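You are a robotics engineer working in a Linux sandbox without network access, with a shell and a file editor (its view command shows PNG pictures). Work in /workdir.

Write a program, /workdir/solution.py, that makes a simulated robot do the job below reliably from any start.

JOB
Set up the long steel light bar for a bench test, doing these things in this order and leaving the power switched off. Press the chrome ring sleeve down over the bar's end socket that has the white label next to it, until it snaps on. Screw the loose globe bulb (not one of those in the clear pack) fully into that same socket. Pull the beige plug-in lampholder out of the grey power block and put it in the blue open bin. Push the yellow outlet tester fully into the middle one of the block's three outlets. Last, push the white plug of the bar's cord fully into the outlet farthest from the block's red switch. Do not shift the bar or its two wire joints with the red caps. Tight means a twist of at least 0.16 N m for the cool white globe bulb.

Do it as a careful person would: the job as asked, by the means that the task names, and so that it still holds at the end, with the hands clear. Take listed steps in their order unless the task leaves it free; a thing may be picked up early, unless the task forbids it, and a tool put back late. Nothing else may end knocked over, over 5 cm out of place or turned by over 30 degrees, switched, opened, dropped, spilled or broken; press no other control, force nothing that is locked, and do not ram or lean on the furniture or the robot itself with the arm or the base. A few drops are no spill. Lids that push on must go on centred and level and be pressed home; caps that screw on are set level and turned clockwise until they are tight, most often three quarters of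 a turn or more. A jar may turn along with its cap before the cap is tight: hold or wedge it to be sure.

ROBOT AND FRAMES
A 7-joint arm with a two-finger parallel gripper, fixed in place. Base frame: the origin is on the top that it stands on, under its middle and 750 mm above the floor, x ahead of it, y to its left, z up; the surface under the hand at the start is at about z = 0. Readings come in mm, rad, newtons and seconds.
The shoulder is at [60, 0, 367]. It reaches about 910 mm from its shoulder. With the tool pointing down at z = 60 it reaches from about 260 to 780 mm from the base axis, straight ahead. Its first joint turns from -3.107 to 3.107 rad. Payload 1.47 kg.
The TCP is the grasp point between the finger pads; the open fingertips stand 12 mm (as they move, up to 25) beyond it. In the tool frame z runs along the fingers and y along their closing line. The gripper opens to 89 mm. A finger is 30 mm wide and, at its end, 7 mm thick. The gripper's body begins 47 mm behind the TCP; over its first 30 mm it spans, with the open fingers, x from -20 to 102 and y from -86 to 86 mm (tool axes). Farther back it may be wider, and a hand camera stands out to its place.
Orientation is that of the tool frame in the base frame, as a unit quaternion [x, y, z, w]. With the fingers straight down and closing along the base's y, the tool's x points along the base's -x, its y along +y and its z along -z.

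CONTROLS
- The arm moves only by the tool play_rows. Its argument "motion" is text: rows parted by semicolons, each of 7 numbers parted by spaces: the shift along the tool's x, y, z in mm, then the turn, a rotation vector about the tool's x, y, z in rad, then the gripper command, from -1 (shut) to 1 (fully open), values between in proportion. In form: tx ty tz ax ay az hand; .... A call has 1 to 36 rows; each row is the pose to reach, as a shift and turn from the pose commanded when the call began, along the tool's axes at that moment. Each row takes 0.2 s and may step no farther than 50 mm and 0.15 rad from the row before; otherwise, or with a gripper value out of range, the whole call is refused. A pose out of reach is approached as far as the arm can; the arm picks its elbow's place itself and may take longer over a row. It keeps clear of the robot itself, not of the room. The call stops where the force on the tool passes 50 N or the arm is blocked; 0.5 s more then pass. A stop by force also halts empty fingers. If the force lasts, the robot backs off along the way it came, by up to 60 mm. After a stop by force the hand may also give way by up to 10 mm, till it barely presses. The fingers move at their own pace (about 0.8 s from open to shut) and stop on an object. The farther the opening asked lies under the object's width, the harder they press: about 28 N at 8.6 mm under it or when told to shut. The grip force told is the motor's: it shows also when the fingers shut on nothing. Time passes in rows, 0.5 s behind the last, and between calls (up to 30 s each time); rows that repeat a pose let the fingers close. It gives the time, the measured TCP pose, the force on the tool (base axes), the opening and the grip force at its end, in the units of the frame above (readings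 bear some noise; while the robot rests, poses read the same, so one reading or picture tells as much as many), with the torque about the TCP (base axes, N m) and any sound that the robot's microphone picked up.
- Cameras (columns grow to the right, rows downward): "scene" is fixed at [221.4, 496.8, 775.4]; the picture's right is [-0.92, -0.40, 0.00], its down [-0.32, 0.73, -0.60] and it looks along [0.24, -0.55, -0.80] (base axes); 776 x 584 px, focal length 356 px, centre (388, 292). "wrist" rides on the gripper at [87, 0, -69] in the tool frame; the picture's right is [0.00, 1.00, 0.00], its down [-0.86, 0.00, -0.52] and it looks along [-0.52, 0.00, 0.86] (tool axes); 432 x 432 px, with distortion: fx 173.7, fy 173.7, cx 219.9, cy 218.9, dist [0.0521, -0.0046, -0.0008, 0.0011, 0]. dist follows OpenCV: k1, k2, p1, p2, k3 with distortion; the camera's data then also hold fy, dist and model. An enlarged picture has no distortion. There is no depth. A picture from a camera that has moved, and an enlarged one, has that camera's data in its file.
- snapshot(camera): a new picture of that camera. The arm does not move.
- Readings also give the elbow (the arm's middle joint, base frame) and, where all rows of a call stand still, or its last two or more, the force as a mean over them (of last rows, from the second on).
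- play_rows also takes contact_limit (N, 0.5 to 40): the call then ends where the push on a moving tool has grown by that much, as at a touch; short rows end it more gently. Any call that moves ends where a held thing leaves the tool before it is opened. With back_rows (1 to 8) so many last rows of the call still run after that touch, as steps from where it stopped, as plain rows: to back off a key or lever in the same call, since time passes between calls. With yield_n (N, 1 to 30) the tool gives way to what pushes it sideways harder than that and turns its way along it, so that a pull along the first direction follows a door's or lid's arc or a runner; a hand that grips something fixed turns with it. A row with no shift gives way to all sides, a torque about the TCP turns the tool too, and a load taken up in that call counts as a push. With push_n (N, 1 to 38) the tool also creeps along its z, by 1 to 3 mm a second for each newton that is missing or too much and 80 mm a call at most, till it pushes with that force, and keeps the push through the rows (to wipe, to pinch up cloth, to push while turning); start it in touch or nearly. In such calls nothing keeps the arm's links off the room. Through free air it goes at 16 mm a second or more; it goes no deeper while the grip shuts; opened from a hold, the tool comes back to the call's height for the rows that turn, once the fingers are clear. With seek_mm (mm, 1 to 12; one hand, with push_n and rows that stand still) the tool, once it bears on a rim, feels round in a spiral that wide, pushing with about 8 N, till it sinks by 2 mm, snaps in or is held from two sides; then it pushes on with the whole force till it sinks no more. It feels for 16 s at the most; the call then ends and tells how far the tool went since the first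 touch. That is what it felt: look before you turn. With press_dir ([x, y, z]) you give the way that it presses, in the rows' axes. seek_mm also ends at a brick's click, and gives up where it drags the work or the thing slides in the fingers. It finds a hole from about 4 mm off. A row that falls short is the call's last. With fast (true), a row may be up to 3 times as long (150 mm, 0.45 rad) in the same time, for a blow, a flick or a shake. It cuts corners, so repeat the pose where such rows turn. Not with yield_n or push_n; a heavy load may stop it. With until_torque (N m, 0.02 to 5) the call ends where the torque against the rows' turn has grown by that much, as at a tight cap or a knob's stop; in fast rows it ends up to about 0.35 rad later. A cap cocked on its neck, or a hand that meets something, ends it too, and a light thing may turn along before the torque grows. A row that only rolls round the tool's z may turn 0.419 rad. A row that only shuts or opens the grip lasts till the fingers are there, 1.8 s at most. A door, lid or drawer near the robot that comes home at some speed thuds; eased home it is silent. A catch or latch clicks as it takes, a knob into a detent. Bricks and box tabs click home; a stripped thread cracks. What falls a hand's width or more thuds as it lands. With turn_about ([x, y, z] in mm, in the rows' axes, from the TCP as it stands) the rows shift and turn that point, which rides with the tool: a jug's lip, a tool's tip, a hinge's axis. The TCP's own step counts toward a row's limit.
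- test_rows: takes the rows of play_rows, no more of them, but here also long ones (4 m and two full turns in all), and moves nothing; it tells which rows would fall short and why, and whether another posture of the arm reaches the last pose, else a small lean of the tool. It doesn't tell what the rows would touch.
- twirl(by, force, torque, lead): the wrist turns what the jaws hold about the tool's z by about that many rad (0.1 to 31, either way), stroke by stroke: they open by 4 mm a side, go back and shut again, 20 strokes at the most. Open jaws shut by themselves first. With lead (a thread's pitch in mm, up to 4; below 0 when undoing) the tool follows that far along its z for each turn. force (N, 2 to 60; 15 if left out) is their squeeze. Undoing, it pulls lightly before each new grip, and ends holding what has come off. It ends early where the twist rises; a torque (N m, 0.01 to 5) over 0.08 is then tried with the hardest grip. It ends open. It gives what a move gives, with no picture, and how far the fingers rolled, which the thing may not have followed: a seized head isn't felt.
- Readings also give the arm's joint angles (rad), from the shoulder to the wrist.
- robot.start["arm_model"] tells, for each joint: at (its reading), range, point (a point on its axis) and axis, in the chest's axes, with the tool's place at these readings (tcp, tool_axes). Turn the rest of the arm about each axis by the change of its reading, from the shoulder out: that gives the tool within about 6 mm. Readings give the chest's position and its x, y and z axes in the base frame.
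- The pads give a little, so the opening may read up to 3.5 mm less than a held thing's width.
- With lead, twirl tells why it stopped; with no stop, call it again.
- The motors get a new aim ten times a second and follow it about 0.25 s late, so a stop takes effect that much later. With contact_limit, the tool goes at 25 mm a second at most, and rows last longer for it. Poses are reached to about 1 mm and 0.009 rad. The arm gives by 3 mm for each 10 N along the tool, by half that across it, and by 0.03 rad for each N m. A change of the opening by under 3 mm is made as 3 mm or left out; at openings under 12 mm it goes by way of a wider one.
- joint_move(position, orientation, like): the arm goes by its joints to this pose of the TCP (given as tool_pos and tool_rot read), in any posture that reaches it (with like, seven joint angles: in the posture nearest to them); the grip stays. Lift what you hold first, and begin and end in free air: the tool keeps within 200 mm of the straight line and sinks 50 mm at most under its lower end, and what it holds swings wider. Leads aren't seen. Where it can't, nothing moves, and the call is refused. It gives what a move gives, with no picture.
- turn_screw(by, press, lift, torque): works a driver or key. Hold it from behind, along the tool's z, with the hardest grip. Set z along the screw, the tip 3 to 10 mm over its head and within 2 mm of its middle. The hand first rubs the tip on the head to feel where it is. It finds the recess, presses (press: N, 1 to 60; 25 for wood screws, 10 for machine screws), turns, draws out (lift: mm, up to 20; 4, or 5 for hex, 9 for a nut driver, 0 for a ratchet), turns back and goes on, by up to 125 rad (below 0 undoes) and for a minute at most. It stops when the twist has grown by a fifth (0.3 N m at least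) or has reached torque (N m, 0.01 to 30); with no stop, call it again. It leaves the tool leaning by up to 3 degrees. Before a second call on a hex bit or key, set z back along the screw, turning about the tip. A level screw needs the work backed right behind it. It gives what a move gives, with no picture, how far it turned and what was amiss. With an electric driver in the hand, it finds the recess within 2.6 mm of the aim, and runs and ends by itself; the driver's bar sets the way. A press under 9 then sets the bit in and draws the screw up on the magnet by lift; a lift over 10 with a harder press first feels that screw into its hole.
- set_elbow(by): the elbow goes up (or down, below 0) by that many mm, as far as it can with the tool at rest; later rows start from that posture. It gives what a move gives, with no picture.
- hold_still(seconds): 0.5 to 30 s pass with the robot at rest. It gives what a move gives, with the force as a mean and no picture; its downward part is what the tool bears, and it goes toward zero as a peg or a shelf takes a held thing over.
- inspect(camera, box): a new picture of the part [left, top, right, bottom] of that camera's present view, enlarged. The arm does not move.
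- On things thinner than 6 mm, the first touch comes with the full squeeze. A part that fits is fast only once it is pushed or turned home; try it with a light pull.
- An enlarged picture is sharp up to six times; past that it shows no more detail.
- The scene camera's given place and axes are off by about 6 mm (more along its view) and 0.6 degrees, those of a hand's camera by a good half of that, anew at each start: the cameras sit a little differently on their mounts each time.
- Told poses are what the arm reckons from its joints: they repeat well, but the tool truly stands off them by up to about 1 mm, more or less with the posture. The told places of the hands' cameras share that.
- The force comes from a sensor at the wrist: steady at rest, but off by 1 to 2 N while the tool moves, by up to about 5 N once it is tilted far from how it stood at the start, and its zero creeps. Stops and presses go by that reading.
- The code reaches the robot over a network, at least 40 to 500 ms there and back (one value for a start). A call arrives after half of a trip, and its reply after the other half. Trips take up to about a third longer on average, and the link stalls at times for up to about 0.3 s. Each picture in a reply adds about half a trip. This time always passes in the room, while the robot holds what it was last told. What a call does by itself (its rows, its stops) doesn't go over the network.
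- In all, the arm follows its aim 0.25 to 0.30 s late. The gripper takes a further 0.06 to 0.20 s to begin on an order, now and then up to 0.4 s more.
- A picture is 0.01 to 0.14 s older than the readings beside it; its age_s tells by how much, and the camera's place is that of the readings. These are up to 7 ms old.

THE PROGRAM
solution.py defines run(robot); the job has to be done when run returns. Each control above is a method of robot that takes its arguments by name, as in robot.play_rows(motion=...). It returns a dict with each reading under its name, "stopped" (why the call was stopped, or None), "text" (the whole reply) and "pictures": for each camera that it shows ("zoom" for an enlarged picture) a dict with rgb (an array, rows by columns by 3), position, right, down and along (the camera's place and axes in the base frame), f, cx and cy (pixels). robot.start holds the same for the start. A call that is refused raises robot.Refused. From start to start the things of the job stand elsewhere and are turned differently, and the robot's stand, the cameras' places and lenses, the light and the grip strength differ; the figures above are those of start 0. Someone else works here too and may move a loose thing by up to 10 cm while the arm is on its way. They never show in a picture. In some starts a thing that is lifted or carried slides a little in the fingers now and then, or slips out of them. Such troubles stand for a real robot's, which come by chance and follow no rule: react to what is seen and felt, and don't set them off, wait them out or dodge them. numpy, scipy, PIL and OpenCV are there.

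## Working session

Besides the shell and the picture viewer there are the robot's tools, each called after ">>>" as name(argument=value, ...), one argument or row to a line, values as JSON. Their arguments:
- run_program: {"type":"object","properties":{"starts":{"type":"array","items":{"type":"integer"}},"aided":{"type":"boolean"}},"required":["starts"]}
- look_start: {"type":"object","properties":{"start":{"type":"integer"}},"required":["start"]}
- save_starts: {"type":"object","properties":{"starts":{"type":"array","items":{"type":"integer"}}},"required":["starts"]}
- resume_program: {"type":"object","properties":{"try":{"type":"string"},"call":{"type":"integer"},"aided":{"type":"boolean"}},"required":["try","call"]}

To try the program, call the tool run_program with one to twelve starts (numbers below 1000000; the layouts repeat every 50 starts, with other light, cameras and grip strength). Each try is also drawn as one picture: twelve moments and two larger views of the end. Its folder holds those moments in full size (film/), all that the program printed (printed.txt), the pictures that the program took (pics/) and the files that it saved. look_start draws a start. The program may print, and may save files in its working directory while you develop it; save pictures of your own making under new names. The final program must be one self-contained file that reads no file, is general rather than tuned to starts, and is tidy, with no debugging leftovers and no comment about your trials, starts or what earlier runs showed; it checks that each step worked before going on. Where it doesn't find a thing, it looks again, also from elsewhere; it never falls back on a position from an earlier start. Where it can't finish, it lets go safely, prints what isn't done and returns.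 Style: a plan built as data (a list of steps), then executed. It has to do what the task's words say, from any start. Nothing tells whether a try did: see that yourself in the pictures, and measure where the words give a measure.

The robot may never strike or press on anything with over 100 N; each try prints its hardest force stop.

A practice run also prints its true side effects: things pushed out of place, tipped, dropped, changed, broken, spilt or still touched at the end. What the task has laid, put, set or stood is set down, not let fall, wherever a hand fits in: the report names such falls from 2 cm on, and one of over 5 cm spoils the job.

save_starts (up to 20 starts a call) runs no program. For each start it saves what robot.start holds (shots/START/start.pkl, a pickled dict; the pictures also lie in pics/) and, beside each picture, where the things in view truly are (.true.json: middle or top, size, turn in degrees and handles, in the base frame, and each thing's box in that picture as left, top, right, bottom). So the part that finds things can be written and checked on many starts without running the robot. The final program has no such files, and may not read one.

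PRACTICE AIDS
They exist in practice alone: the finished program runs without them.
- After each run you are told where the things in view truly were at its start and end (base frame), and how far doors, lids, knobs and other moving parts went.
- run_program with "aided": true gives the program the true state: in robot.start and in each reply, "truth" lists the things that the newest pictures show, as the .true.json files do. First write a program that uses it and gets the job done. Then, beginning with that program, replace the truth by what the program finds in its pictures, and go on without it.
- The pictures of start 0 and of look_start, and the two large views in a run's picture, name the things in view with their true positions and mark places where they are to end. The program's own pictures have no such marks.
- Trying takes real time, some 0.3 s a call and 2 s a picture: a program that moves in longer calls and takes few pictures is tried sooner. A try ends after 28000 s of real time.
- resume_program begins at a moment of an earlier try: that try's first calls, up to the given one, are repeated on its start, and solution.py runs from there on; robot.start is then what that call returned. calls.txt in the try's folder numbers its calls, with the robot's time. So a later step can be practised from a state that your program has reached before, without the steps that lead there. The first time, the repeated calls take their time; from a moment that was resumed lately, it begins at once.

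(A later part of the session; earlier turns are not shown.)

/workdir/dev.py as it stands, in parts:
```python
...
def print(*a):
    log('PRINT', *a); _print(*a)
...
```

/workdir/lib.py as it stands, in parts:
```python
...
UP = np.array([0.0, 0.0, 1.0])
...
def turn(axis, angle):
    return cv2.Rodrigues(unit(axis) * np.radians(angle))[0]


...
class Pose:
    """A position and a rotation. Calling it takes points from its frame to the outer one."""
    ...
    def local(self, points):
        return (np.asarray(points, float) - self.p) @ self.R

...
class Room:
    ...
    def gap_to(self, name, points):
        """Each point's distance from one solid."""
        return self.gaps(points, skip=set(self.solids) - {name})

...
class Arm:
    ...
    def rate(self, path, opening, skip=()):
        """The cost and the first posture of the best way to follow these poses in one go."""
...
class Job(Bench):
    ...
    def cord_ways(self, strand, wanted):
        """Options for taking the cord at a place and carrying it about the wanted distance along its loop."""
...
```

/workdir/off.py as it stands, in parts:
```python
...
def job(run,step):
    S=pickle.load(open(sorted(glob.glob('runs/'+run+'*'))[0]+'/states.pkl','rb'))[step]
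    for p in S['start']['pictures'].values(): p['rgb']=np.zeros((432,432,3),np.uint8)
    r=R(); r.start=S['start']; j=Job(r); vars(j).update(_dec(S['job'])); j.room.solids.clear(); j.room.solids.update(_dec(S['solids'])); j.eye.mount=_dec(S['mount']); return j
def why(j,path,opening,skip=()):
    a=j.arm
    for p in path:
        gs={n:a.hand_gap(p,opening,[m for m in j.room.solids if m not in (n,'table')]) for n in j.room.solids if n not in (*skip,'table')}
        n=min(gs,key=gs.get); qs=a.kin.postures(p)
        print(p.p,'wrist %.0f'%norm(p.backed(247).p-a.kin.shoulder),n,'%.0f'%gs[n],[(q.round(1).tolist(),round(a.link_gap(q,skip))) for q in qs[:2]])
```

```bash
cd /workdir && cat off.py res.py lg2.sh sp.py; cat dev.py
```

```text
# offline Job rebuilt from a saved step state
import pickle,glob,time,numpy as np
from lib import *
np.set_printoptions(precision=2,suppress=True,linewidth=200)
def _dec(v):
    if isinstance(v, tuple) and len(v) == 3 and isinstance(v[0], str) and v[0] == 'Pose': return Pose(v[1], v[2])
    if isinstance(v, dict): return {k: _dec(x) for k, x in v.items()}
    if type(v) in (tuple, list): return type(v)(_dec(x) for x in v)
    return v
class R: Refused=RuntimeError
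def job(run,step):
    S=pickle.load(open(sorted(glob.glob('runs/'+run+'*'))[0]+'/states.pkl','rb'))[step]
    for p in S['start']['pictures'].values(): p['rgb']=np.zeros((432,432,3),np.uint8)
    r=R(); r.start=S['start']; j=Job(r); vars(j).update(_dec(S['job'])); j.room.solids.clear(); j.room.solids.update(_dec(S['solids'])); j.eye.mount=_dec(S['mount']); return j
def why(j,path,opening,skip=()):
    a=j.arm
    for p in path:
        gs={n:a.hand_gap(p,opening,[m for m in j.room.solids if m not in (n,'table')]) for n in j.room.solids if n not in (*skip,'table')}
        n=min(gs,key=gs.get); qs=a.kin.postures(p)
        print(p.p,'wrist %.0f'%norm(p.backed(247).p-a.kin.shoulder),n,'%.0f'%gs[n],[(q.round(1).tolist(),round(a.link_gap(q,skip))) for q in qs[:2]])
# res.py RUNDIR STEP [LAST]  -> hooks.py
import sys,pickle,zlib,base64,glob
d=sorted(glob.glob('runs/'+sys.argv[1]+'*'))[0]; i=int(sys.argv[2]); S=pickle.load(open(d+'/states.pkl','rb'))[i]
open('hooks.py','w').write('RESUME=%r\nFIRST=%d\nLAST=%s\n'%(base64.b64encode(zlib.compress(pickle.dumps(S))),i,sys.argv[3] if len(sys.argv)>3 else 99))
print(d,'call',S['n'])
#!/bin/bash
# lg2.sh RUN FROMSTEP TOSTEP PATTERN
awk "/STEP $2 /,/STEP $3 /" runs/$1/log.txt | grep -E "${4:-.}" | sed -E "s/ M \[[^]]*\]//; s/ q \[[^]]*\]//; s/play_ //; s/ up \[0.0, 0.0, 1.0\]//; s/: the force on the tool changed by as much.*/ touch/; s/; the commanded pose.*//; s/\.0([],)])/\1/g; s/  +/ /g" | cut -c1-${W:-150}
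import pickle,sys,glob,cv2,numpy as np,lib
from dv import *
# sp.py RUNGLOB idx|all cols size [raw]
d=sys.argv[1]; ds=(glob.glob('runs/'+d) or sorted(glob.glob('runs/'+d+'*'))) if d!='-' else [sorted(glob.glob('runs/*'))[-1]]
cols=int(sys.argv[3]); sz=int(sys.argv[4]) if len(sys.argv)>4 else 432
ims=[]
for d in ds:
    o=pickle.load(open(d+'/shots.pkl','rb'))
    a=sys.argv[2]
    idx=range(len(o)) if a=='all' else range(*[int(v) for v in a.split(':')]) if a[0].isdigit() and ':' in a else [int(i) for i in a.split(',')] if a[-1].isdigit() else [i for i,s in enumerate(o) if re.search(a,s['tag'])]
    for i in idx:
        if i>=len(o): continue
        s=o[i]; v=View(s['pic'],Pose(s['p'],Rotation.from_quat(s['rot']).as_matrix()),s['w'],Pose(*s.get('mount',())))
        items=[(getattr(getattr(lib,n),'outline',getattr(lib,n)),Pose(p,R)) for n,p,R,sc in s.get('fits',[])[:2]] if len(sys.argv)<6 else []
        if s['pic']['rgb'].shape[0]!=s['pic']['rgb'].shape[1]: im=cv2.resize(np.ascontiguousarray(gam(s['pic']['rgb'])[...,::-1]),(sz*4//3,sz),interpolation=cv2.INTER_AREA)
        else: im=overlay(v,items,sz,False)
        cv2.putText(im,'%s:%d %s'%(d.split('start')[1],i,' '.join('%.2f'%f[3] for f in s.get('fits',[])[:2])),(3,14),0,.5,(0,255,255)); ims.append(im)
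sheet(ims,cols)


# ================================================================ development only
import pickle as _pickle, time as _time, traceback as _tb, base64 as _b64, zlib as _zlib
np.set_printoptions(precision=1, suppress=True, linewidth=220)
_LOG = open('log.txt', 'w'); _SHOTS = []; _T0 = _time.process_time(); _print = print
SCENE = True; RESUME = None; FIRST = 0; LAST = 99; _STATES = {}
def log(*a):
    _LOG.write(' '.join(str(x) for x in a) + '\n'); _LOG.flush()
def print(*a):
    log('PRINT', *a); _print(*a)
def _caller():
    return '>'.join(f.name for f in _tb.extract_stack()[:-2] if f.name not in ('<module>', 'run', '_run', 'call', 'play', 'wrap', '<lambda>', 'view_of', 'carry_out', '_carry', '_fs2', '_sh2') and 'solution' in f.filename)[-70:]
class Recorder:
    def __init__(s, robot):
        s._r = robot; s.start = robot.start; s.Refused = robot.Refused; s.n = 0; s.last = robot.start; s.truth = None
    def __getattr__(s, name):
        def call(**kw):
            s.n += 1
            try: r = getattr(s._r, name)(**kw)
            except s.Refused as e:
                log('#%d' % s.n, name, 'REFUSED', e, _caller(), kw.get('like')); raise
            known = ('time', 'tool_', 'contact_force', 'moment', 'gripper_w', 'finger_f', 'joint angles', 'elbow', 'joints allow', 'chest', 'truth', 'mean force', 'stops so far', 'picture', 'zoom', 'wrist')
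            extra = [l[:150] for l in r['text'].split('\n') if l and not l.startswith(known)]
            if name in ('inspect', 'snapshot'):
                pic = list(r['pictures'].values())[-1]; s.truth = r.get('truth')
                _SHOTS.append(dict(n=s.n, tag=_caller(), pic=pic, p=s.last['tool_pos'], rot=s.last['tool_rot'], w=s.last['gripper_width'], truth=r.get('truth'), fits=[], mount=(_JOB[0].eye.mount.p, _JOB[0].eye.mount.R)))
                log('#%d' % s.n, 'pic', len(_SHOTS) - 1, _caller())
                caps = [(t['name'][:5], t['centre'][:2]) for t in r.get('truth') or [] if ('splice' in t['name'] or 'vanity' in t['name']) and 'centre' in t]
                ref = dict(white=(-67, 630), black=(-54.5, 656), vanit=(17, 664))
                if caps and _JOB[0].bar is not None and _STATES and max(_STATES) >= 8: log('   CAPS', *sorted('%s %s' % (n, (np.array(c) - (_JOB[0].block.p[:2] / 5).round() * 5 - ref[n]).astype(int).tolist()) for n, c in caps))
            elif 'tool_pos' in r:
                s.last = r
                log('#%d' % s.n, name[:5], _caller(), 't%.0f' % r['time'], np.array(r['tool_pos']), 'F', np.array(r['contact_force']), 'M', r['moment'], 'w', r['gripper_width'], 'q', np.round(r['joint angles'], 2).tolist(), extra or '')
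            else: log('#%d' % s.n, name, r['text'])
            return r
        return call
_NAMES = dict(SLEEVE='chrome socket sleeve', BULB='cool white globe bulb', LAMPHOLDER='plug-in lampholder', BIN='parts bin', TESTER='outlet tester', PLUG='extension cord plug', SOCKET='fourth lampholder', OUTLETS='middle bench outlet')
def _oname(o):
    for k, v in globals().items():
        if k.isupper() and (v is o or getattr(v, 'outline', None) is o): return k
def _report(name, m):
    if m.pose is None: return log('   SEE', name, 'none')
    _SHOTS[-1]['fits'].append((name, m.pose.p, m.pose.R, m.score))
    t = [(x['centre'], x.get('yaw'), x.get('tilt')) for x in _JOB[0].arm.robot.truth or [] if x['name'] == _NAMES.get(name) and 'centre' in x]
    log('   SEE', name, '%.2f' % m.score, m.pose.p, 'yaw %.0f' % m.pose.yaw, 'up', np.round(m.pose.R[2], 2).tolist(), 'TRUE %s' % t if t else '')
_fit = fit; _search = search; _JOB = [None]
def fit(outline, *a, **k):
    r = _fit(outline, *a, **k)
    if not _tb.extract_stack()[-2].name.startswith(('search', '<listcomp>', '<genexpr>')): _report(_oname(outline), r[0])
    return r
def search(thing, *a, **k):
    t = _time.process_time(); r = _search(thing, *a, **k)
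    for m in r[:2] or [Match(None, 0)]: _report(_oname(thing.outline), m)
    if _time.process_time() - t > 3: log('   slow search %.0f' % (_time.process_time() - t))
    return r
_choose = Arm.choose
def _ch(self, options, *a, **k):
    t = _time.process_time()
    try: return _choose(self, options, *a, **k)
    finally:
        if _time.process_time() - t > 3: log('   slow choose %.0f' % (_time.process_time() - t), len(options))
Arm.choose = _ch
def _enc(v):
    if isinstance(v, Pose): return ('Pose', v.p, v.R)
    if isinstance(v, dict): return {k: _enc(x) for k, x in v.items()}
    if type(v) in (tuple, list): return type(v)(_enc(x) for x in v)
    return v
def _dec(v):
    if isinstance(v, tuple) and len(v) == 3 and isinstance(v[0], str) and v[0] == 'Pose': return Pose(v[1], v[2])
    if isinstance(v, dict): return {k: _dec(x) for k, x in v.items()}
    if type(v) in (tuple, list): return type(v)(_dec(x) for x in v)
    return v
_carry = carry_out; _Job = Job; _plan = build_plan
def carry_out(job, step):
    i = [s.title for s in _plan(job)].index(step.title)
    if not FIRST <= i <= LAST: return True
    rec = job.arm.robot
    st = {k: v for k, v in rec.start.items() if k not in ('truth', 'pictures')}
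    st['pictures'] = {k: {**p, 'rgb': None} for k, p in rec.start['pictures'].items()}
    _STATES[i] = dict(n=rec.n, start=st, job=_enc({k: v for k, v in vars(job).items() if k not in ('arm', 'eye', 'room', 'load', 'hold', 'held', 'seeming')}), solids=_enc(job.room.solids), mount=_enc(job.eye.mount), opening=job.arm.opening)
    log('STEP', i, step.title, 'after call', rec.n)
    r = _carry(job, step)
    if i == 5: log('NOTE screwed %.1f' % job.screwed)
    if i == 12 and SCENE and r:
        job.look_at(job.by_bar(-75, 205), 300); job.eye.wide()
    return r
def Job(robot):
    if RESUME:
        S = _pickle.loads(_zlib.decompress(_b64.b64decode(RESUME))); now = robot.start
        for p in S['start']['pictures'].values(): p['rgb'] = np.zeros((432, 432, 3), np.uint8)
        robot.start = S['start']; robot.n = S['n']
    job = _JOB[0] = _Job(robot)
    if RESUME:
        vars(job).update(_dec(S['job'])); job.room.solids.update(_dec(S['solids'])); job.eye.mount = _dec(S['mount']); job.arm.opening = S['opening']; job.arm.take(now); job.arm.aim = job.arm.pose
        for k in set(job.room.solids) - set(S['solids']): job.room.remove(k)
    return job
_run = run
def run(robot):
    try: _run(Recorder(robot))
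    except Exception: print(_tb.format_exc())
    finally:
        log('CPU', _time.process_time() - _T0); _pickle.dump(_SHOTS, open('shots.pkl', 'wb')); _pickle.dump(_STATES, open('states.pkl', 'wb'))
_fs = Bench.follow_slide
_OFF = dict(sleeve=(0, 0, -11), bulb=(0, 0, -11.5), tester=(-1.5, 0, 0), plug=(0, 0, 0), lampholder=(0, 0, -28))
def _fs2(self):
    h = self.held; name = self.load.name
    try: _fs(self)
    finally:
        tool = self.arm.pose; t = [x for x in self.arm.robot.truth or [] if x['name'] == _NAMES[name.upper()] and 'centre' in x]
        log('   HELD', name, 'world error of new held', t and np.array(t[0]['centre']) - tool(self.held(_OFF[name])), 'tilt', t and t[0].get('tilt'), 'SLID %s deg %.1f' % (tool.R @ (self.held.p - h.p), self.held.angle_to(h)) if h is not self.held else '')
Bench.follow_slide = _fs2
_sa = search_anyhow
def search_anyhow(thing, *a):
    t = _time.process_time(); m = _sa(thing, *a); log('   ANYHOW %.0f s' % (_time.process_time() - t)); _report('TESTER', m); return m
```

```bash
cd /workdir && W=170 ./lg2.sh 077_start76 11 12 "SEE|PRINT|pic|carry_cord" | head -70
```

```text
#489 pic 67 pay_out>loop_end>zoom
 SEE CORD 0.62 [ 56.7 440.8 0. ] yaw 112 
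#491 pic 68 pay_out>zoom
 SEE CORD 0.14 [-84.5 206.4 0. ] yaw 14 
 SEE CORD 0.39 [-105.1 229.1 0. ] yaw -9 
 SEE CORD 0.54 [-99.8 254.9 0. ] yaw -14 
 SEE CORD 0.51 [-90.4 281.2 0. ] yaw -25 
 SEE CORD 0.56 [-74.4 308.2 0. ] yaw -35 
 SEE CORD 0.56 [-55.5 335.6 0. ] yaw -35 
 SEE CORD 0.55 [-34.5 363.2 0. ] yaw -39 
#496 pay_out>carry_cord>grip t777 [-55.9 336. 105.2] F [-0.7 0.4 -0.2] w 35.8 
#497 pay_out>carry_cord>line t778 [-55. 336.6 40.7] F [-1.1 0.7 0. ] w 35.8 
#498 pay_out>carry_cord>line t781 [-55.2 336.7 24.4] F [-0.8 0.2 0.9] w 35.8 ["stopped in row 10 touch
#499 pay_out>carry_cord>nudge t782 [-55.4 336.7 25.6] F [-0.6 0.6 -0.1] w 35.8 
#500 pay_out>carry_cord>grip t784 [-55.4 336.7 25.6] F [-0.9 0.4 0. ] w 4.8 
#501 pay_out>carry_cord>line t785 [-55.8 335.6 45.5] F [-0.9 0.2 0. ] w 4.8 
#502 pay_out>carry_cord>line t787 [-43.5 399.5 56.9] F [-0.9 0.6 -0.4] w 4.8 
#503 pay_out>carry_cord>line t789 [ -0.5 467. 57.4] F [-1.2 0.2 -0.1] w 4.8 
#504 pay_out>carry_cord>line t790 [ -0.6 467.4 33. ] F [-1.1 0.5 0. ] w 4.8 
#505 pay_out>carry_cord>grip t791 [ -0.7 467.1 33. ] F [-0.9 0.6 0.1] w 35.5 
#506 pay_out>carry_cord>line t793 [ -0.4 465.9 133.1] F [-0.8 0.4 -0.2] w 35.5 
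#510 pic 69 pay_out>loop_end>zoom
 SEE CORD 0.59 [ 52.3 478.2 0. ] yaw 101 
#512 pic 70 pay_out>zoom
 SEE CORD 0.27 [ 51.3 222.3 0. ] yaw 72 
 SEE CORD 0.51 [-85.1 231.5 0. ] yaw 62 
 SEE CORD 0.55 [-102.8 254.6 0. ] yaw 28 
 SEE CORD 0.51 [-112.5 278.6 0. ] yaw 17 
 SEE CORD 0.51 [-115.4 303.4 0. ] yaw -0 
 SEE CORD 0.43 [-112.2 329. 0. ] yaw -18 
 SEE CORD 0.50 [-100.9 355.5 0. ] yaw -28 
PRINT While trying to pay out more cord: there is no way to reach it.
#515 pic 71 pay_out>loop_end>zoom
 SEE CORD 0.59 [ 52.2 478.4 0. ] yaw 101 
#517 pic 72 pay_out>zoom
 SEE CORD 0.23 [ 34.5 220.3 0. ] yaw 68 
 SEE CORD 0.49 [-84.9 231.5 0. ] yaw 61 
 SEE CORD 0.54 [-102.8 254.6 0. ] yaw 28 
 SEE CORD 0.52 [-112.2 278.6 0. ] yaw 14 
 SEE CORD 0.52 [-115.7 303.4 0. ] yaw -0 
 SEE CORD 0.44 [-112.1 329. 0. ] yaw -19 
 SEE CORD 0.51 [-100.6 355.5 0. ] yaw -29 
PRINT While trying to pay out more cord: there is no way to reach it.
#520 pic 73 pay_out>loop_end>zoom
 SEE CORD 0.59 [ 52.2 478.6 0. ] yaw 101 
#522 pic 74 pay_out>zoom
 SEE CORD 0.21 [-43. 211.2 0. ] yaw 63 
 SEE CORD 0.49 [-85.3 231.4 0. ] yaw 62 
 SEE CORD 0.55 [-102.9 254.5 0. ] yaw 28 
 SEE CORD 0.52 [-112.5 278.6 0. ] yaw 16 
 SEE CORD 0.52 [-115.4 303.4 0. ] yaw 1 
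 SEE CORD 0.43 [-112. 329. 0.] yaw -19 
 SEE CORD 0.51 [-100.5 355.5 0. ] yaw -29 
PRINT While trying to pay out more cord: there is no way to reach it.
```

```bash
cd /workdir && cat src/5_bench*
```

```text
# ---------------------------------------------------------------- looking, taking and laying down

HOVER = 70.0                # how far a thing is lifted to be carried
Hold = namedtuple("Hold", "pose width opening squeeze penalty")     # pose: the tool's, in the thing's frame

# Furniture and clutter as (low corner, high corner, rounding), from the table under the block's origin.
FURNITURE = {
    "wall": ((440, -2000, 0), (900, 2000, 2000), 0),
    "shelf": ((190, -2000, 640), (900, 60, 900), 0),
    "brackets": ((300, -2000, 470), (900, 0, 900), 0),
    "cabinet": ((-400, -1200, 0), (900, -420, 340), 0),
    "mirror": ((335, 205, 0), (900, 1000, 600), 0),
    "lamp": ((142, 801, 400), (142, 1100, 400), 100),
    "dish": ((265, 5, 0), (435, 75, 42), 0),
    "dish, across": ((315, -45, 0), (385, 125, 42), 0),
    "dish, between": ((283, -27, 0), (417, 107, 42), 0),
    "pen": ((85, -90, 0), (105, 80, 19), 0),
    "screwdriver": ((85, -320, 0), (125, -140, 31), 0),
    "block": ((-31, -250, 0), (31, 79, BLOCK_TOP), 0),
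}
LOOKOUTS = [(130, -200), (130, 50), (130, 300), (130, 550), (-130, 570), (-40, 300)]
SPARE_PLACES = [(180, 300), (190, 230), (110, 270), (120, 190), (200, 160), (230, 340), (110, 350), (190, 530)]


def round_holds(height, width, opening, squeeze=0.0, tilts=(0,)):
    """Holds from above for an upright round thing, with the TCP this far over its origin."""
    return [Hold(Pose(height * UP, pointing_down(azimuth, tilt)), width, opening, squeeze, abs(tilt) / 10)
            for tilt in tilts for azimuth in range(0, 360, 20)]


def flat_hold(angle, side, tips, width, opening, roll=0.0, penalty=0.0):
    """A hold across a thing's y, the fingers pointing at an angle from its x toward its z.

    tips is the (x, z) of the fingertips; side puts the camera on one side or the other.
    """
    R = turn([0, 1, 0], -angle)
    pose = Pose((tips[0], 0, tips[1]), axes_from(R[:, 0], side * R[:, 2])).backed(tip_length(width))
    return Hold(Pose(R=turn([1, 0, 0], roll)) @ pose, width, opening, 0.0, penalty)


def taking(grasp):
    """The tool's way to a grasp and up from it."""
    return [grasp.backed(50).raised(60), grasp.backed(50), grasp, grasp.raised(HOVER)]


def leaving(grasp):
    return taking(grasp)[::-1]


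def turned(pose, step=20):
    """A pose in all its turns about the upright."""
    return [Pose(pose.p, turn(UP, yaw) @ pose.R) for yaw in range(0, 360, step)]


def rest_of(thing, pose):
    """Which of its rests a thing is in."""
    return max(thing.rests, key=lambda rest: rest.R[2] @ pose.R[2])


class Bench:
    """The robot at the bench: what it has found there, and how it handles loose things."""

    def __init__(self, robot):
        self.arm = Arm(robot)
        self.eye, self.room = Eye(self.arm), self.arm.room
        self.block = self.floor = self.bar = None
        self.places = {}        # where each loose thing was last seen
        self.laid = []          # the poses that things have been laid down in
        self.missed = []        # the grasps that have failed since the last good one
        self.load = None        # the thing in the hand,
        self.hold = None        # how it was taken,
        self.held = None        # and its pose in the tool frame

    # Looking

    def go(self, poses):
        """Travels to the best of some (penalty, pose) that the arm finds a way to."""
        self.arm.approach([(cost, [[pose]], pose) for cost, pose in poses], self.arm.width)

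    def overlook(self, azimuth):
        """Brings the hand high over the table, at about this azimuth."""
        below = self.arm.kin.shoulder * (1, 1, 0)
        self.go([(abs(aside) / 15 + out / 60 + lower / 60,
                  Pose(below + (334 + out) * level(azimuth + aside) + (311 - lower) * UP,
                       pointing_down(azimuth + aside, 15)))
                 for aside in (0, 10, -10, 20, -20) for out in (0, 60) for lower in (0, 40, 80, 120)])

    def look_at(self, point, distance, slant=10, swing=0):
        """Brings the camera before a point, slanted from the side that lies `swing` off the far one."""
        if not self.load and self.arm.opening < 50:
            self.arm.grip(60)
        azimuth = azimuth_of(point - self.arm.kin.shoulder) + swing
        self.go([(abs(aside) / 60 + abs(over) / 15 + farther / 30,
                  self.eye.pose_to_see(point, distance + farther, azimuth + aside, slant + over))
                 for aside in range(-150, 181, 30) for over in (0, 10, 20, 30, -15, -30, -45) for farther in (0, 60)])

    def on_bench(self, point):
        x, y, _ = self.floor.local(point)
        return -330 < x < 320 and -420 < y < 720 and self.room.gap_to("stand", point) > 0

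    def note(self, thing, pose):
        """Keeps a thing's place, and keeps the arm clear of it."""
        self.places[thing.name] = pose
        self.room.put(thing.name, pose, *thing.bulk)

    def forget(self, thing):
        del self.places[thing.name]
        self.room.remove(thing.name)

    def find(self, thing, near):
        """Where a loose thing lies: sought where it was last seen, or near a point, then everywhere."""
        last = self.places.get(thing.name)
        if last and (pose := self.examine(thing, last.p)):
            return pose
        start = near if last is None else last.p
        lookouts = sorted((self.floor([x, y, 0]) for x, y in LOOKOUTS), key=lambda point: norm(point - start))
        for centre in [start, *lookouts]:
            centre = np.r_[centre[:2], thing.rests[0].p[2]]
            try:
                self.look_at(centre, 300)
            except OutOfReach:
                continue
            views = [self.eye.zoom(centre, 140)] if thing.colour is BRASS else [self.eye.wide()]
            for match in search(thing, views, centre, 280, self.on_bench)[:2]:
                if match.score > 0.6 * thing.least and (pose := self.examine(thing, match.pose.p)):
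                    return pose
        raise Trouble(f"the {thing.name} is not to be found")

    def examine(self, thing, point):
        """A close look from above at what may be the thing; gives its pose or None."""
        for _ in range(2):
            try:
                self.look_at(point, 130 + 1.5 * thing.radius, slant=0)
            except OutOfReach:
                break
            view = self.eye.zoom(point, thing.radius + 25)
            best = best_of(search(thing, [view], point, 20, self.on_bench))
            if thing is TESTER and best.score > thing.least and (best.score < 0.6 or best.pose.p[2] > 20):
                best = self.study(thing, best.pose.p, view)
            if best.score < thing.least:
                break
            if norm((best.pose.p - point)[:2]) < 22:
                self.note(thing, best.pose)
                return best.pose
            point = best.pose.p
        return None

    def study(self, thing, point, view):
        """Adds views from two sides, for a thing that may stand on end or have fallen onto something."""
        views, point = [view], np.r_[point[:2], 35]
        for swing in 45, -45:
            with suppress(OutOfReach):
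                self.look_at(point, 220, 35, swing)
                views.append(self.eye.zoom(point, thing.radius + 35))
        resting = best_of(search(thing, views, point, 20, self.on_bench))
        if resting.score > 0.5:
            return resting
        anyhow = search_anyhow(thing, views, point)
        return anyhow if anyhow.score > 1.2 * resting.score else resting

    def track(self, thing, pose):
        """The thing's exact pose if it still lies about there; else None."""
        twist = 0 if thing.colour is None else 8
        view = self.eye.zoom(pose.p, thing.radius + 5)
        best = fit(thing.outline, [view], pose, (4, 4, 0, 0, 0, twist), 1.5, keep=2)[0]
        if best.score < 0.75 * thing.least or thing is TESTER and not label_fits(view, best.pose):
            return None
        self.note(thing, best.pose)
        return best.pose

    def stands_in(self, thing, seat):
        """Whether a thing that was let go or lost over a seat is seen to stand in it."""
        last = self.places.get(thing.name)
        if self.load or last is None or norm((last.p - seat.p)[:2]) > 25:
            return False
        self.look_at(seat.p, 190, slant=30)
        view = self.eye.zoom(seat.p, thing.radius + 15)
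        best = fit(thing.outline, [view], seat.raised(7), (3, 3, 9, 0, 0, 0), 1.5)[0]
        if best.score < (1.2 if thing is TESTER else 0.7) * thing.least:
            return False
        self.note(thing, best.pose)
        return True

    # Taking

    def pick(self, thing, holds, then=lambda grasp: [], skip=()):
        """Goes to a thing at its noted place and shuts the fingers on it, in the best of some holds.

        `then` gives the poses that the tool has to reach after the lift.
        """
        arm, pose = self.arm, self.places[thing.name]
        options = [(hold.penalty, [taking(pose @ hold.pose) + then(pose @ hold.pose)], hold) for hold in holds
                   if sum(map((pose @ hold.pose).is_like, self.missed)) < 2]
        self.hold = hold = arm.approach(options, holds[0].opening, [thing.name, *skip])
        self.missed = [*self.missed[-11:], pose @ hold.pose]
        arm.grip(hold.opening)
        for stop in 0, 1:
            arm.line(taking(pose @ hold.pose)[stop])
            pose = self.track(thing, pose)
            if pose is None:
                raise Moved(f"the {thing.name} is no longer where it was")
        way = taking(pose @ hold.pose)
        arm.settle(way[1])
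        if arm.line(way[2], stride=8, touch=5) and norm(arm.pose.p - way[2].p) > (7 if thing is PLUG else 3):
            arm.line(way[1])
            raise Moved(f"the fingers met something on the way to the {thing.name}")
        if abs(arm.grip(hold.squeeze) - hold.width) > 4:
            arm.grip(hold.opening)
            arm.line(way[1])
            raise Moved(f"the fingers did not shut on the {thing.name}")
        self.missed.clear()
        self.room.remove(thing.name)
        self.load, self.hold = thing, hold._replace(width=arm.width)
        self.held = hold.pose.inverse().moved((pose.p - (arm.pose @ hold.pose.inverse()).p) @ arm.pose.R * (1, 0, 1))

    def still_held(self):
        """Tells whether the thing is still in the hand; if not, notes where it was lost."""
        if self.load and self.arm.width < self.hold.width - 4:
            below = (self.arm.pose @ self.held).p * (1, 1, 0)
            self.places[self.load.name], self.load = self.load.rests[0].moved(below), None
        return self.load is not None

    def check_hold(self):
        name = self.load.name
        if not self.still_held():
            raise Trouble(f"the {name} slipped out of the fingers")

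    def lift(self, height=HOVER):
        self.arm.line(self.arm.pose.raised(height), stride=20)
        self.check_hold()

    def follow_slide(self):
        """Looks at the held thing, and takes into account how it has slid in the fingers."""
        thing, tool = self.load, self.arm.pose
        view = self.eye.zoom(tool(self.held.p), thing.radius + 5)
        view.clear[:] = 1       # what lies between the fingers is never hidden by them
        upright = axes_from(-UP, np.cross(UP, tool.R[:, 1]))
        across, tilt = (0, 0) if thing.colour is None else (12, 15)     # a round outline tells neither
        still, straight, tipped = (
            fit(thing.outline, [view], tool @ self.held, (aside, 1, down, 0, tip, 0), 1.5, axes=upright, keep=8)[0]
            for aside, down, tip in ((0, 2, 0), (across, 12, 0), (across, 12, tilt)))
        best = tipped if tipped.score > 1.15 * straight.score else straight
        if best.score < 0.8 * thing.least:
            raise BadHold(f"the {thing.name} does not sit well in the fingers")
        if thing is not TESTER and best.score < 1.35 * still.score:     # only its outline shows a slight slide
            return
        now = tool.inverse() @ best.pose
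        now.p[1] = self.held.p[1]
        if best is tipped or norm(now.p - self.held.p) > 2:
            self.held = now

    # Laying down

    def tool_for(self, pose):
        """The tool's pose that puts the held thing in this pose."""
        return pose @ self.held.inverse()

    def tow(self, way):
        """Takes the held thing along straight lines through some poses of the tool."""
        for pose in way:
            stopped = self.arm.line(pose, stride=15)
            self.check_hold()
            if stopped:
                raise Trouble(f"the {self.load.name} is caught on something")

    def carry(self, targets, then=lambda pose: [], skip=(), lead=HOVER * UP):
        """Takes the held thing over the best of some (penalty, pose), and gives that pose.

        It stops short of that pose by `lead`. `then` gives further ways of the tool that have
        to be open with the thing there.
        """
        options = [(cost, [[self.tool_for(pose).moved(lead), *leaving(self.tool_for(pose))[1:]], *then(pose)], pose)
                   for cost, pose in targets]
        try:
            return self.arm.approach(options, self.hold.opening, skip)
        finally:
            self.check_hold()

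    def line_up(self, pose, height):
        """Holds the thing exactly this far over a pose."""
        self.arm.line(self.tool_for(pose).raised(height + 10), stride=20, touch=4)
        self.check_hold()
        self.follow_slide()
        self.arm.settle(self.tool_for(pose).raised(height))

    def touch_down(self, pose, force=2.5, beyond=10):
        """Lowers the thing till it bears; gives how far over the pose that is."""
        tool = self.tool_for(pose)
        self.arm.line(tool.raised(-beyond), stride=2, touch=force)
        self.check_hold()
        return self.arm.pose.p[2] - tool.p[2]

    def slide_over(self, pose):
        """Brings the thing over a pose at its present height."""
        tool = self.tool_for(pose)
        self.arm.settle(Pose(np.r_[tool.p[:2], self.arm.pose.p[2]], tool.R))

    def sink_into(self, seat, play):
        """Lowers the thing onto a round seat, and tries a little aside for as long as it bears on the rim."""
        lowest = np.inf
        rings = [size * play * level(azimuth) for size in (1, 0.5, 2) for azimuth in range(0, 720, 144)]
        for shift in [0, *rings]:
            self.slide_over(seat.moved(shift))
            height = self.touch_down(seat.moved(shift), force=3)
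            if height < 5:
                return
            if height < lowest - 3:
                seat, lowest = seat.moved(shift), height
            self.arm.nudge(5 * UP)
        raise BadHold(f"the {self.load.name} keeps catching on the socket's rim")

    def let_go(self):
        """Opens the fingers and draws them back and up; gives the pose that the thing was left in."""
        arm, pose = self.arm, self.arm.pose @ self.held
        arm.grip(self.hold.opening)
        self.note(self.load, pose)
        self.load = None
        for stop in leaving(arm.pose)[2:]:
            arm.line(stop, stride=25)
        return pose

    def set_down(self, pose):
        """Lowers the held thing to a pose on the table and leaves it there."""
        thing = self.load
        self.arm.line(self.tool_for(pose).raised(20), stride=20, touch=4)
        self.check_hold()
        self.touch_down(pose)
        self.laid.append(pose)
        left = self.let_go()
        self.note(thing, Pose(np.r_[left.p[:2], pose.p[2]], pose.R))

    def wear(self, pose):
        """A penalty for laying a thing as it has been laid before, which did not get it further."""
        return 2 * sum(map(pose.is_like, self.laid))

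    def spare_poses(self, rest):
        """Poses in a rest on the free part of the table, as (penalty, pose)."""
        places = [self.floor([x, y, 0]) for x, y in SPARE_PLACES]
        free = [place for place in places if self.room.gaps(place[None], skip=["table"])[0] > 55]
        return [(i / 5 + self.wear(pose), pose)
                for i, place in enumerate(free) for pose in turned(rest.moved(place), 30)]

    def lay(self, rest, next_holds=()):
        """Sets the held thing down on a free place, so that one can take it in the next hold."""
        def retaking(pose):
            return [taking(pose @ hold.pose) for hold in next_holds[:1]]

        self.set_down(self.carry(self.spare_poses(rest), retaking))
```

```bash
cd /workdir && python sp.py 077_start76 67,68,69,70 4 400 raw; cat > t40.py <<'E'
from off import *
j=job('077_start76',11)
a=j.arm
for p,yaw in [((-85,231.5),62),((-102.8,254.6),28),((-112.5,278.6),17),((-115.4,303.4),0),((-112.2,329),-18),((-100.9,355.5),-28)]:
    s=Pose((*p,0),turn(UP,yaw))
    print(p,'stand gap',j.room.gap_to('stand',s.p), j.bar.local(s.p))
    for cost,paths,(grasp,way) in j.cord_ways(s,170)[::4]:
        print(' rate',a.rate(paths[0],36)[0])
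        why(j,paths[0],36)
E
OMP_NUM_THREADS=1 python t40.py | cut -c1-190
```

```text
(-85, 231.5) stand gap 13.5 [-310.05   65.03  -41.5 ]
 rate inf
[-86.16 232.11 105.75] wrist 286 left post -21 [([2.1, -0.0, 0.0, 2.9, -0.1, 0.3, -0.4], -32), ([1.6, 0.4, 0.7, 2.4, 2.6, -0.5, -3.0], -36)]
[-86.16 232.11  25.75] wrist 301 stand -31 [([2.2, 0.4, -0.1, 2.8, -0.1, -0.0, -0.4], -28), ([2.3, 0.4, -0.0, 2.8, 0.4, -0.0, -0.8], -56)]
[-78.23 345.55  57.  ] wrist 378 stand 80 [([2.0, 0.4, -0.0, 2.6, -0.0, 0.2, 0.3], 5), ([2.2, 0.7, -0.4, 2.0, -2.6, -0.5, 3.0], -34)]
[-19.29 465.71  57.  ] wrist 477 column 93 [([1.7, 0.5, 0.0, 2.2, -0.0, 0.4, 0.4], 49), ([2.1, 1.0, -0.5, 1.6, -2.5, -0.8, 3.0], 16)]
[-19.29 465.71  33.  ] wrist 480 column 69 [([1.7, 0.6, 0.0, 2.2, -0.0, 0.3, 0.4], 50), ([2.0, 1.0, -0.5, 1.5, -2.5, -0.8, 3.0], 23)]
[-19.29 465.71 133.  ] wrist 473 bar 162 [([1.7, 0.3, 0.0, 2.2, -0.0, 0.6, 0.4], 49)]
 rate inf
[-86.16 232.11 105.75] wrist 286 left post -21 [([2.1, -0.0, 0.0, 2.9, -0.1, 0.3, 2.7], -32), ([2.0, 0.3, 0.2, 2.4, 2.9, -0.5, -0.3], -39)]
[-86.16 232.11  25.75] wrist 301 stand -31 [([2.2, 0.4, -0.1, 2.8, -0.1, -0.0, 2.7], -29), ([1.8, 0.4, 0.1, 2.7, -1.0, 0.1, -2.8], 13)]
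[-78.23 345.55  57.  ] wrist 378 stand 36 [([2.4, 0.4, -0.4, 2.6, 0.6, 0.3, 3.0], -40), ([1.9, 0.4, 0.0, 2.6, -0.1, 0.2, -2.8], 9)]
[-19.29 465.71  57.  ] wrist 477 column 93 [([2.3, 0.6, -0.5, 2.2, 0.7, 0.5, 3.0], -43), ([1.7, 0.5, 0.0, 2.2, -0.0, 0.4, -2.8], 51)]
[-19.29 465.71  33.  ] wrist 480 column 69 [([2.2, 0.7, -0.4, 2.2, 0.7, 0.4, 3.0], -34), ([1.7, 0.6, 0.0, 2.2, -0.0, 0.3, -2.8], 52)]
[-19.29 465.71 133.  ] wrist 473 bar 162 [([1.7, 0.3, 0.0, 2.2, -0.0, 0.6, -2.8], 50), ([1.9, 0.8, -0.2, 1.5, -2.9, -0.9, 0.2], 34)]
(-102.8, 254.6) stand gap 36.599999999999994 [-325.04   90.05  -41.5 ]
 rate inf
[-102.8  254.6  105. ] wrist 303 left post -1 [([2.1, 0.0, 0.0, 2.8, -0.0, 0.3, 0.1], -37), ([2.4, 0.4, -0.4, 2.3, -2.9, -0.5, 2.9], -46)]
[-102.8  254.6   25. ] wrist 317 stand -6 [([2.1, 0.4, -0.0, 2.8, -0.0, -0.0, 0.1], -37), ([2.3, 0.4, 0.0, 2.7, 0.6, -0.0, -0.4], -72)]
[-94.57 356.22  57.  ] wrist 393 stand 89 [([2.0, 0.4, 0.0, 2.5, -0.0, 0.2, 0.3], 0), ([2.3, 0.7, -0.4, 2.0, -2.6, -0.6, 3.0], -44)]
[-25.99 464.92  57.  ] wrist 477 column 93 [([1.8, 0.5, 0.0, 2.2, -0.0, 0.4, 0.4], 47), ([2.1, 1.0, -0.6, 1.6, -2.5, -0.8, 3.0], 11)]
[-25.99 464.92  33.  ] wrist 481 column 69 [([1.8, 0.6, 0.0, 2.2, -0.0, 0.3, 0.4], 47), ([2.1, 1.0, -0.5, 1.5, -2.5, -0.8, 3.0], 18)]
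[-25.99 464.92 133.  ] wrist 473 bar 168 [([1.8, 0.3, 0.0, 2.2, -0.0, 0.6, 0.4], 47)]
 rate inf
[-102.8  254.6  105. ] wrist 303 left post -8 [([2.3, 0.4, -0.2, 2.3, -2.9, -0.5, -0.1], -43)]
[-102.8  254.6   25. ] wrist 317 stand -13 [([2.3, 0.4, 0.0, 2.8, 0.6, -0.0, 2.8], -70), ([2.1, 0.4, -0.0, 2.8, -0.4, -0.0, -2.8], -17)]
[-94.57 356.22  57.  ] wrist 393 stand 45 [([2.5, 0.4, -0.4, 2.5, 0.6, 0.3, 3.0], -53), ([2.0, 0.4, 0.0, 2.5, -0.0, 0.2, -2.8], 2)]
[-25.99 464.92  57.  ] wrist 477 column 93 [([1.7, 0.5, 0.0, 2.2, -0.0, 0.4, -2.8], 48), ([1.9, 0.9, -0.3, 1.5, -2.8, -0.7, 0.1], 39)]
[-25.99 464.92  33.  ] wrist 481 column 69 [([2.3, 0.7, -0.4, 2.2, 0.7, 0.4, 3.0], -41), ([1.7, 0.6, 0.0, 2.2, -0.0, 0.3, -2.8], 48)]
[-25.99 464.92 133.  ] wrist 473 left post 165 [([1.7, 0.3, 0.0, 2.2, -0.0, 0.6, -2.8], 47), ([1.9, 0.8, -0.2, 1.5, -2.9, -0.9, 0.2], 31)]
(-112.5, 278.6) stand gap 60.60000000000002 [-331.88  115.01  -41.5 ]
 rate inf
[-112.5  278.6  105. ] wrist 328 left post 19 [([2.1, 0.1, 0.0, 2.8, -0.0, 0.3, 0.3], -33), ([2.5, 0.5, -0.4, 2.2, -2.8, -0.5, 3.0], -48)]
[-112.5  278.6   25. ] wrist 341 stand 8 [([2.1, 0.4, -0.0, 2.7, -0.0, 0.0, 0.3], -34), ([2.3, 0.4, -0.0, 2.7, 0.5, 0.0, -0.1], -61)]
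[-102.82  367.83   57.  ] wrist 407 column 93 [([2.0, 0.4, 0.0, 2.5, -0.0, 0.3, 0.3], -3), ([2.3, 0.8, -0.4, 1.9, -2.6, -0.6, 3.0], -47)]
[-29.05 464.57  57.  ] wrist 477 column 93 [([1.8, 0.5, 0.0, 2.2, -0.0, 0.4, 0.4], 45), ([2.1, 1.0, -0.6, 1.6, -2.5, -0.8, 3.0], 9)]
[-29.05 464.57  33.  ] wrist 481 column 69 [([1.8, 0.6, 0.0, 2.2, -0.0, 0.3, 0.4], 46), ([2.1, 1.0, -0.5, 1.5, -2.5, -0.8, 3.0], 16)]
[-29.05 464.57 133.  ] wrist 473 column 169 [([1.8, 0.3, 0.0, 2.2, -0.0, 0.6, 0.4], 46)]
 rate inf
[-112.5  278.6  105. ] wrist 328 left post -26 [([2.1, 0.1, 0.0, 2.8, -0.0, 0.3, -2.9], -33), ([2.3, 0.4, -0.2, 2.2, -2.9, -0.5, 0.0], -40)]
[-112.5  278.6   25. ] wrist 341 left post -26 [([2.4, 0.4, -0.1, 2.6, 0.8, 0.1, 2.8], -76), ([2.1, 0.4, 0.0, 2.7, -0.1, 0.0, -2.8], -26)]
[-102.82  367.83   57.  ] wrist 407 stand 55 [([2.5, 0.5, -0.4, 2.4, 0.6, 0.3, 3.0], -59), ([2.0, 0.4, 0.0, 2.5, -0.0, 0.3, -2.8], -1)]
[-29.05 464.57  57.  ] wrist 477 column 93 [([1.8, 0.5, 0.0, 2.2, -0.0, 0.4, -2.7], 46), ([1.9, 0.9, -0.3, 1.5, -2.8, -0.7, 0.2], 37)]
[-29.05 464.57  33.  ] wrist 481 column 69 [([2.3, 0.7, -0.5, 2.2, 0.7, 0.4, 3.0], -44), ([1.8, 0.6, 0.0, 2.2, -0.0, 0.3, -2.7], 47)]
[-29.05 464.57 133.  ] wrist 473 left post 164 [([1.8, 0.3, 0.0, 2.2, -0.0, 0.6, -2.8], 46), ([1.9, 0.8, -0.2, 1.5, -2.9, -0.9, 0.2], 29)]
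(-115.4, 303.4) stand gap 85.39999999999998 [-331.87  139.98  -41.5 ]
 rate inf
[-115.4  303.4  105. ] wrist 351 left post 47 [([2.1, 0.1, 0.0, 2.7, -0.0, 0.3, 0.5], -26), ([2.6, 0.6, -0.7, 2.2, -2.5, -0.6, 3.0], -72)]
[-115.4  303.4   25. ] wrist 363 stand 30 [([2.1, 0.4, -0.0, 2.6, -0.0, 0.1, 0.5], -27), ([2.3, 0.5, -0.1, 2.6, 0.4, 0.1, 0.2], -50)]
[-104.27  380.23   57.  ] wrist 419 column 93 [([2.0, 0.4, 0.0, 2.4, -0.0, 0.3, 0.3], -1), ([2.3, 0.8, -0.4, 1.8, -2.6, -0.6, 3.0], -44)]
[-29.04 464.57  57.  ] wrist 477 column 93 [([1.8, 0.5, 0.0, 2.2, -0.0, 0.4, 0.4], 45), ([2.1, 1.0, -0.6, 1.6, -2.5, -0.8, 3.0], 9)]
[-29.04 464.57  33.  ] wrist 481 column 69 [([1.8, 0.6, 0.0, 2.2, -0.0, 0.3, 0.4], 46), ([2.1, 1.0, -0.5, 1.5, -2.5, -0.8, 3.0], 16)]
[-29.04 464.57 133.  ] wrist 473 column 169 [([1.8, 0.3, 0.0, 2.2, -0.0, 0.6, 0.4], 46)]
 rate inf
[-115.4  303.4  105. ] wrist 351 left post -4 [([2.1, 0.1, -0.0, 2.7, -0.0, 0.3, -2.6], -26), ([2.3, 0.5, -0.2, 2.1, -2.9, -0.6, 0.3], -40)]
[-115.4  303.4   25. ] wrist 363 stand -10 [([2.6, 0.5, -0.3, 2.6, 0.9, 0.2, 3.0], -81), ([2.1, 0.4, -0.0, 2.6, -0.0, 0.1, -2.6], -27)]
[-104.27  380.23   57.  ] wrist 419 stand 66 [([2.5, 0.5, -0.4, 2.4, 0.6, 0.3, 3.0], -57), ([2.0, 0.4, 0.0, 2.4, -0.0, 0.3, -2.8], 1)]
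[-29.04 464.57  57.  ] wrist 477 column 93 [([1.8, 0.5, 0.0, 2.2, -0.0, 0.4, -2.7], 46), ([1.9, 0.9, -0.3, 1.5, -2.8, -0.7, 0.2], 37)]
[-29.04 464.57  33.  ] wrist 481 column 69 [([2.3, 0.7, -0.5, 2.2, 0.7, 0.4, 3.0], -44), ([1.8, 0.6, 0.0, 2.2, -0.0, 0.3, -2.7], 47)]
[-29.04 464.57 133.  ] wrist 473 left post 164 [([1.8, 0.3, 0.0, 2.2, -0.0, 0.6, -2.8], 46), ([1.9, 0.8, -0.2, 1.5, -2.9, -0.9, 0.2], 29)]
(-112.2, 329) stand gap 111.0 [-325.72  165.04  -41.5 ]
 rate inf
[-112.2  329.   105. ] wrist 372 left post 70 [([2.1, 0.2, 0.0, 2.6, -0.0, 0.4, 0.8], -17)]
[-112.2  329.    25. ] wrist 383 stand 52 [([2.1, 0.5, -0.0, 2.6, -0.0, 0.1, 0.8], -17), ([2.2, 0.5, -0.1, 2.5, 0.3, 0.1, 0.5], -39)]
[-99.61 393.39  57.  ] wrist 429 column 93 [([2.0, 0.4, 0.0, 2.4, -0.0, 0.3, 0.3], 5), ([2.2, 0.8, -0.4, 1.8, -2.6, -0.6, 3.0], -36)]
[-26.29 464.89  57.  ] wrist 477 column 93 [([1.8, 0.5, 0.0, 2.2, -0.0, 0.4, 0.4], 46), ([2.1, 1.0, -0.6, 1.6, -2.5, -0.8, 3.0], 11)]
[-26.29 464.89  33.  ] wrist 481 column 69 [([1.8, 0.6, 0.0, 2.2, -0.0, 0.3, 0.4], 47), ([2.1, 1.0, -0.5, 1.5, -2.5, -0.8, 3.0], 18)]
[-26.29 464.89 133.  ] wrist 473 bar 168 [([1.8, 0.3, 0.0, 2.2, -0.0, 0.6, 0.4], 47)]
 rate inf
[-112.2  329.   105. ] wrist 372 left post 22 [([2.1, 0.2, -0.0, 2.6, -0.0, 0.4, -2.3], -17), ([2.3, 0.5, -0.3, 2.0, -2.9, -0.6, 0.5], -36)]
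[-112.2  329.    25. ] wrist 383 stand 6 [([2.1, 0.5, -0.0, 2.6, 0.0, 0.1, -2.4], -18), ([2.2, 0.5, -0.1, 2.5, 0.3, 0.1, -2.6], -39)]
[-99.61 393.39  57.  ] wrist 429 stand 77 [([2.4, 0.5, -0.4, 2.4, 0.6, 0.4, 3.0], -52), ([1.9, 0.4, 0.0, 2.4, -0.0, 0.3, -2.8], 8)]
[-26.29 464.89  57.  ] wrist 477 column 93 [([1.7, 0.5, 0.0, 2.2, -0.0, 0.4, -2.8], 47), ([1.9, 0.9, -0.3, 1.5, -2.8, -0.7, 0.1], 39)]
[-26.29 464.89  33.  ] wrist 481 column 69 [([2.3, 0.7, -0.5, 2.2, 0.7, 0.4, 3.0], -41), ([1.7, 0.6, 0.0, 2.2, -0.0, 0.3, -2.8], 48)]
[-26.29 464.89 133.  ] wrist 473 left post 165 [([1.8, 0.3, 0.0, 2.2, -0.0, 0.6, -2.8], 47), ([1.9, 0.8, -0.2, 1.5, -2.9, -0.9, 0.2], 30)]
(-100.9, 355.5) stand gap 137.5 [-311.41  190.04  -41.5 ]
 rate inf
[-100.9  355.5  105. ] wrist 391 left post 97 [([2.0, 0.2, 0.0, 2.5, -0.0, 0.4, 0.9], -4)]
[-100.9  355.5   25. ] wrist 402 column 61 [([2.0, 0.5, 0.0, 2.5, -0.0, 0.1, 0.9], -4), ([2.2, 0.5, -0.1, 2.5, 0.3, 0.2, 0.7], -29)]
[-86.85 407.47  57.  ] wrist 438 column 93 [([1.9, 0.5, 0.0, 2.4, -0.0, 0.3, 0.3], 13), ([2.2, 0.8, -0.4, 1.8, -2.7, -0.7, 3.0], -23)]
[-19.9  465.64  57.  ] wrist 477 column 93 [([1.7, 0.5, 0.0, 2.2, -0.0, 0.4, 0.4], 49), ([2.1, 1.0, -0.5, 1.6, -2.5, -0.8, 3.0], 15)]
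[-19.9  465.64  33.  ] wrist 480 column 69 [([1.7, 0.6, 0.0, 2.2, -0.0, 0.3, 0.4], 50), ([2.0, 1.0, -0.5, 1.5, -2.5, -0.8, 3.0], 23)]
[-19.9  465.64 133.  ] wrist 473 bar 163 [([1.7, 0.3, 0.0, 2.2, -0.0, 0.6, 0.4], 49)]
 rate inf
[-100.9  355.5  105. ] wrist 391 left post 54 [([2.0, 0.2, -0.0, 2.5, 0.0, 0.4, -2.2], -4)]
[-100.9  355.5   25. ] wrist 402 stand 33 [([2.0, 0.5, -0.0, 2.5, 0.0, 0.1, -2.2], -6), ([1.8, 0.5, 0.1, 2.5, -0.3, 0.2, -2.0], 18)]
[-86.85 407.47  57.  ] wrist 438 stand 90 [([2.4, 0.5, -0.4, 2.3, 0.5, 0.4, 3.0], -45), ([1.9, 0.5, 0.1, 2.4, -0.1, 0.3, -2.8], 21)]
[-19.9  465.64  57.  ] wrist 477 column 93 [([2.3, 0.6, -0.5, 2.2, 0.7, 0.5, 3.0], -43), ([1.7, 0.5, 0.0, 2.2, -0.0, 0.4, -2.8], 50)]
[-19.9  465.64  33.  ] wrist 480 column 69 [([2.2, 0.7, -0.4, 2.2, 0.7, 0.4, 3.0], -35), ([1.7, 0.6, 0.0, 2.2, -0.0, 0.3, -2.8], 51)]
[-19.9  465.64 133.  ] wrist 473 bar 163 [([1.7, 0.3, 0.0, 2.2, -0.0, 0.6, -2.8], 50), ([1.9, 0.8, -0.2, 1.5, -2.9, -0.9, 0.2], 34)]
```

View /workdir/v/s.png

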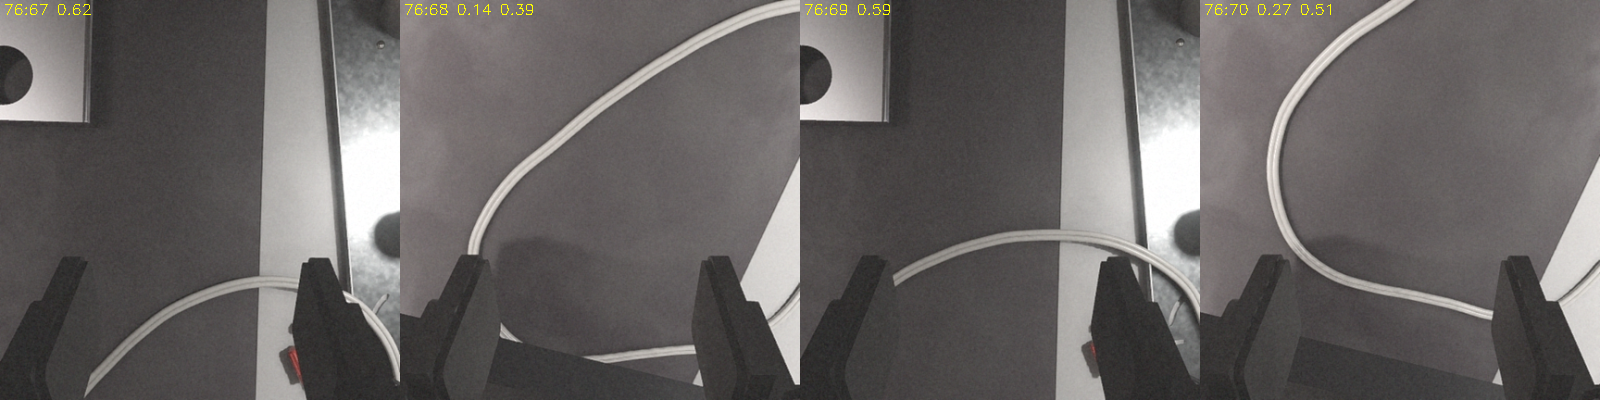

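```bash
cd /workdir && ls runs/077_start76 runs/077_start76/film; ls runs/077_start76/pics | head -5; cat > t41.py <<'E'
import cv2,sys,glob,numpy as np
fs=[f for a in sys.argv[1:] for f in sorted(glob.glob('runs/'+a))]
ims=[cv2.imread(f) for f in fs]
print([i.shape for i in ims])
ims=[cv2.resize(i,(776,584)) for i in ims]
while len(ims)%2: ims.append(ims[0]*0)
cv2.imwrite('v/s.png',np.vstack([np.hstack(ims[i:i+2]) for i in range(0,len(ims),2)]))
E
python t41.py '077_start76/film/00*' '077_start76/film/09*' '077_start76/film/10*' '077_start76/film/11*'
```

```text
runs/077_start76:
calls.txt
film
film.png
log.txt
pics
printed.txt
shots.pkl
solution.py
states.pkl

runs/077_start76/film:
00_0s.png
01_34s.png
02_74s.png
03_109s.png
04_157s.png
05_217s.png
06_273s.png
07_377s.png
08_542s.png
09_717s.png
10_797s.png
11_917s.png
000_scene.json
000_scene.png
000_wrist.json
000_wrist.png
005_wrist.json
[(400, 640, 3), (400, 640, 3), (400, 640, 3), (400, 640, 3)]
```

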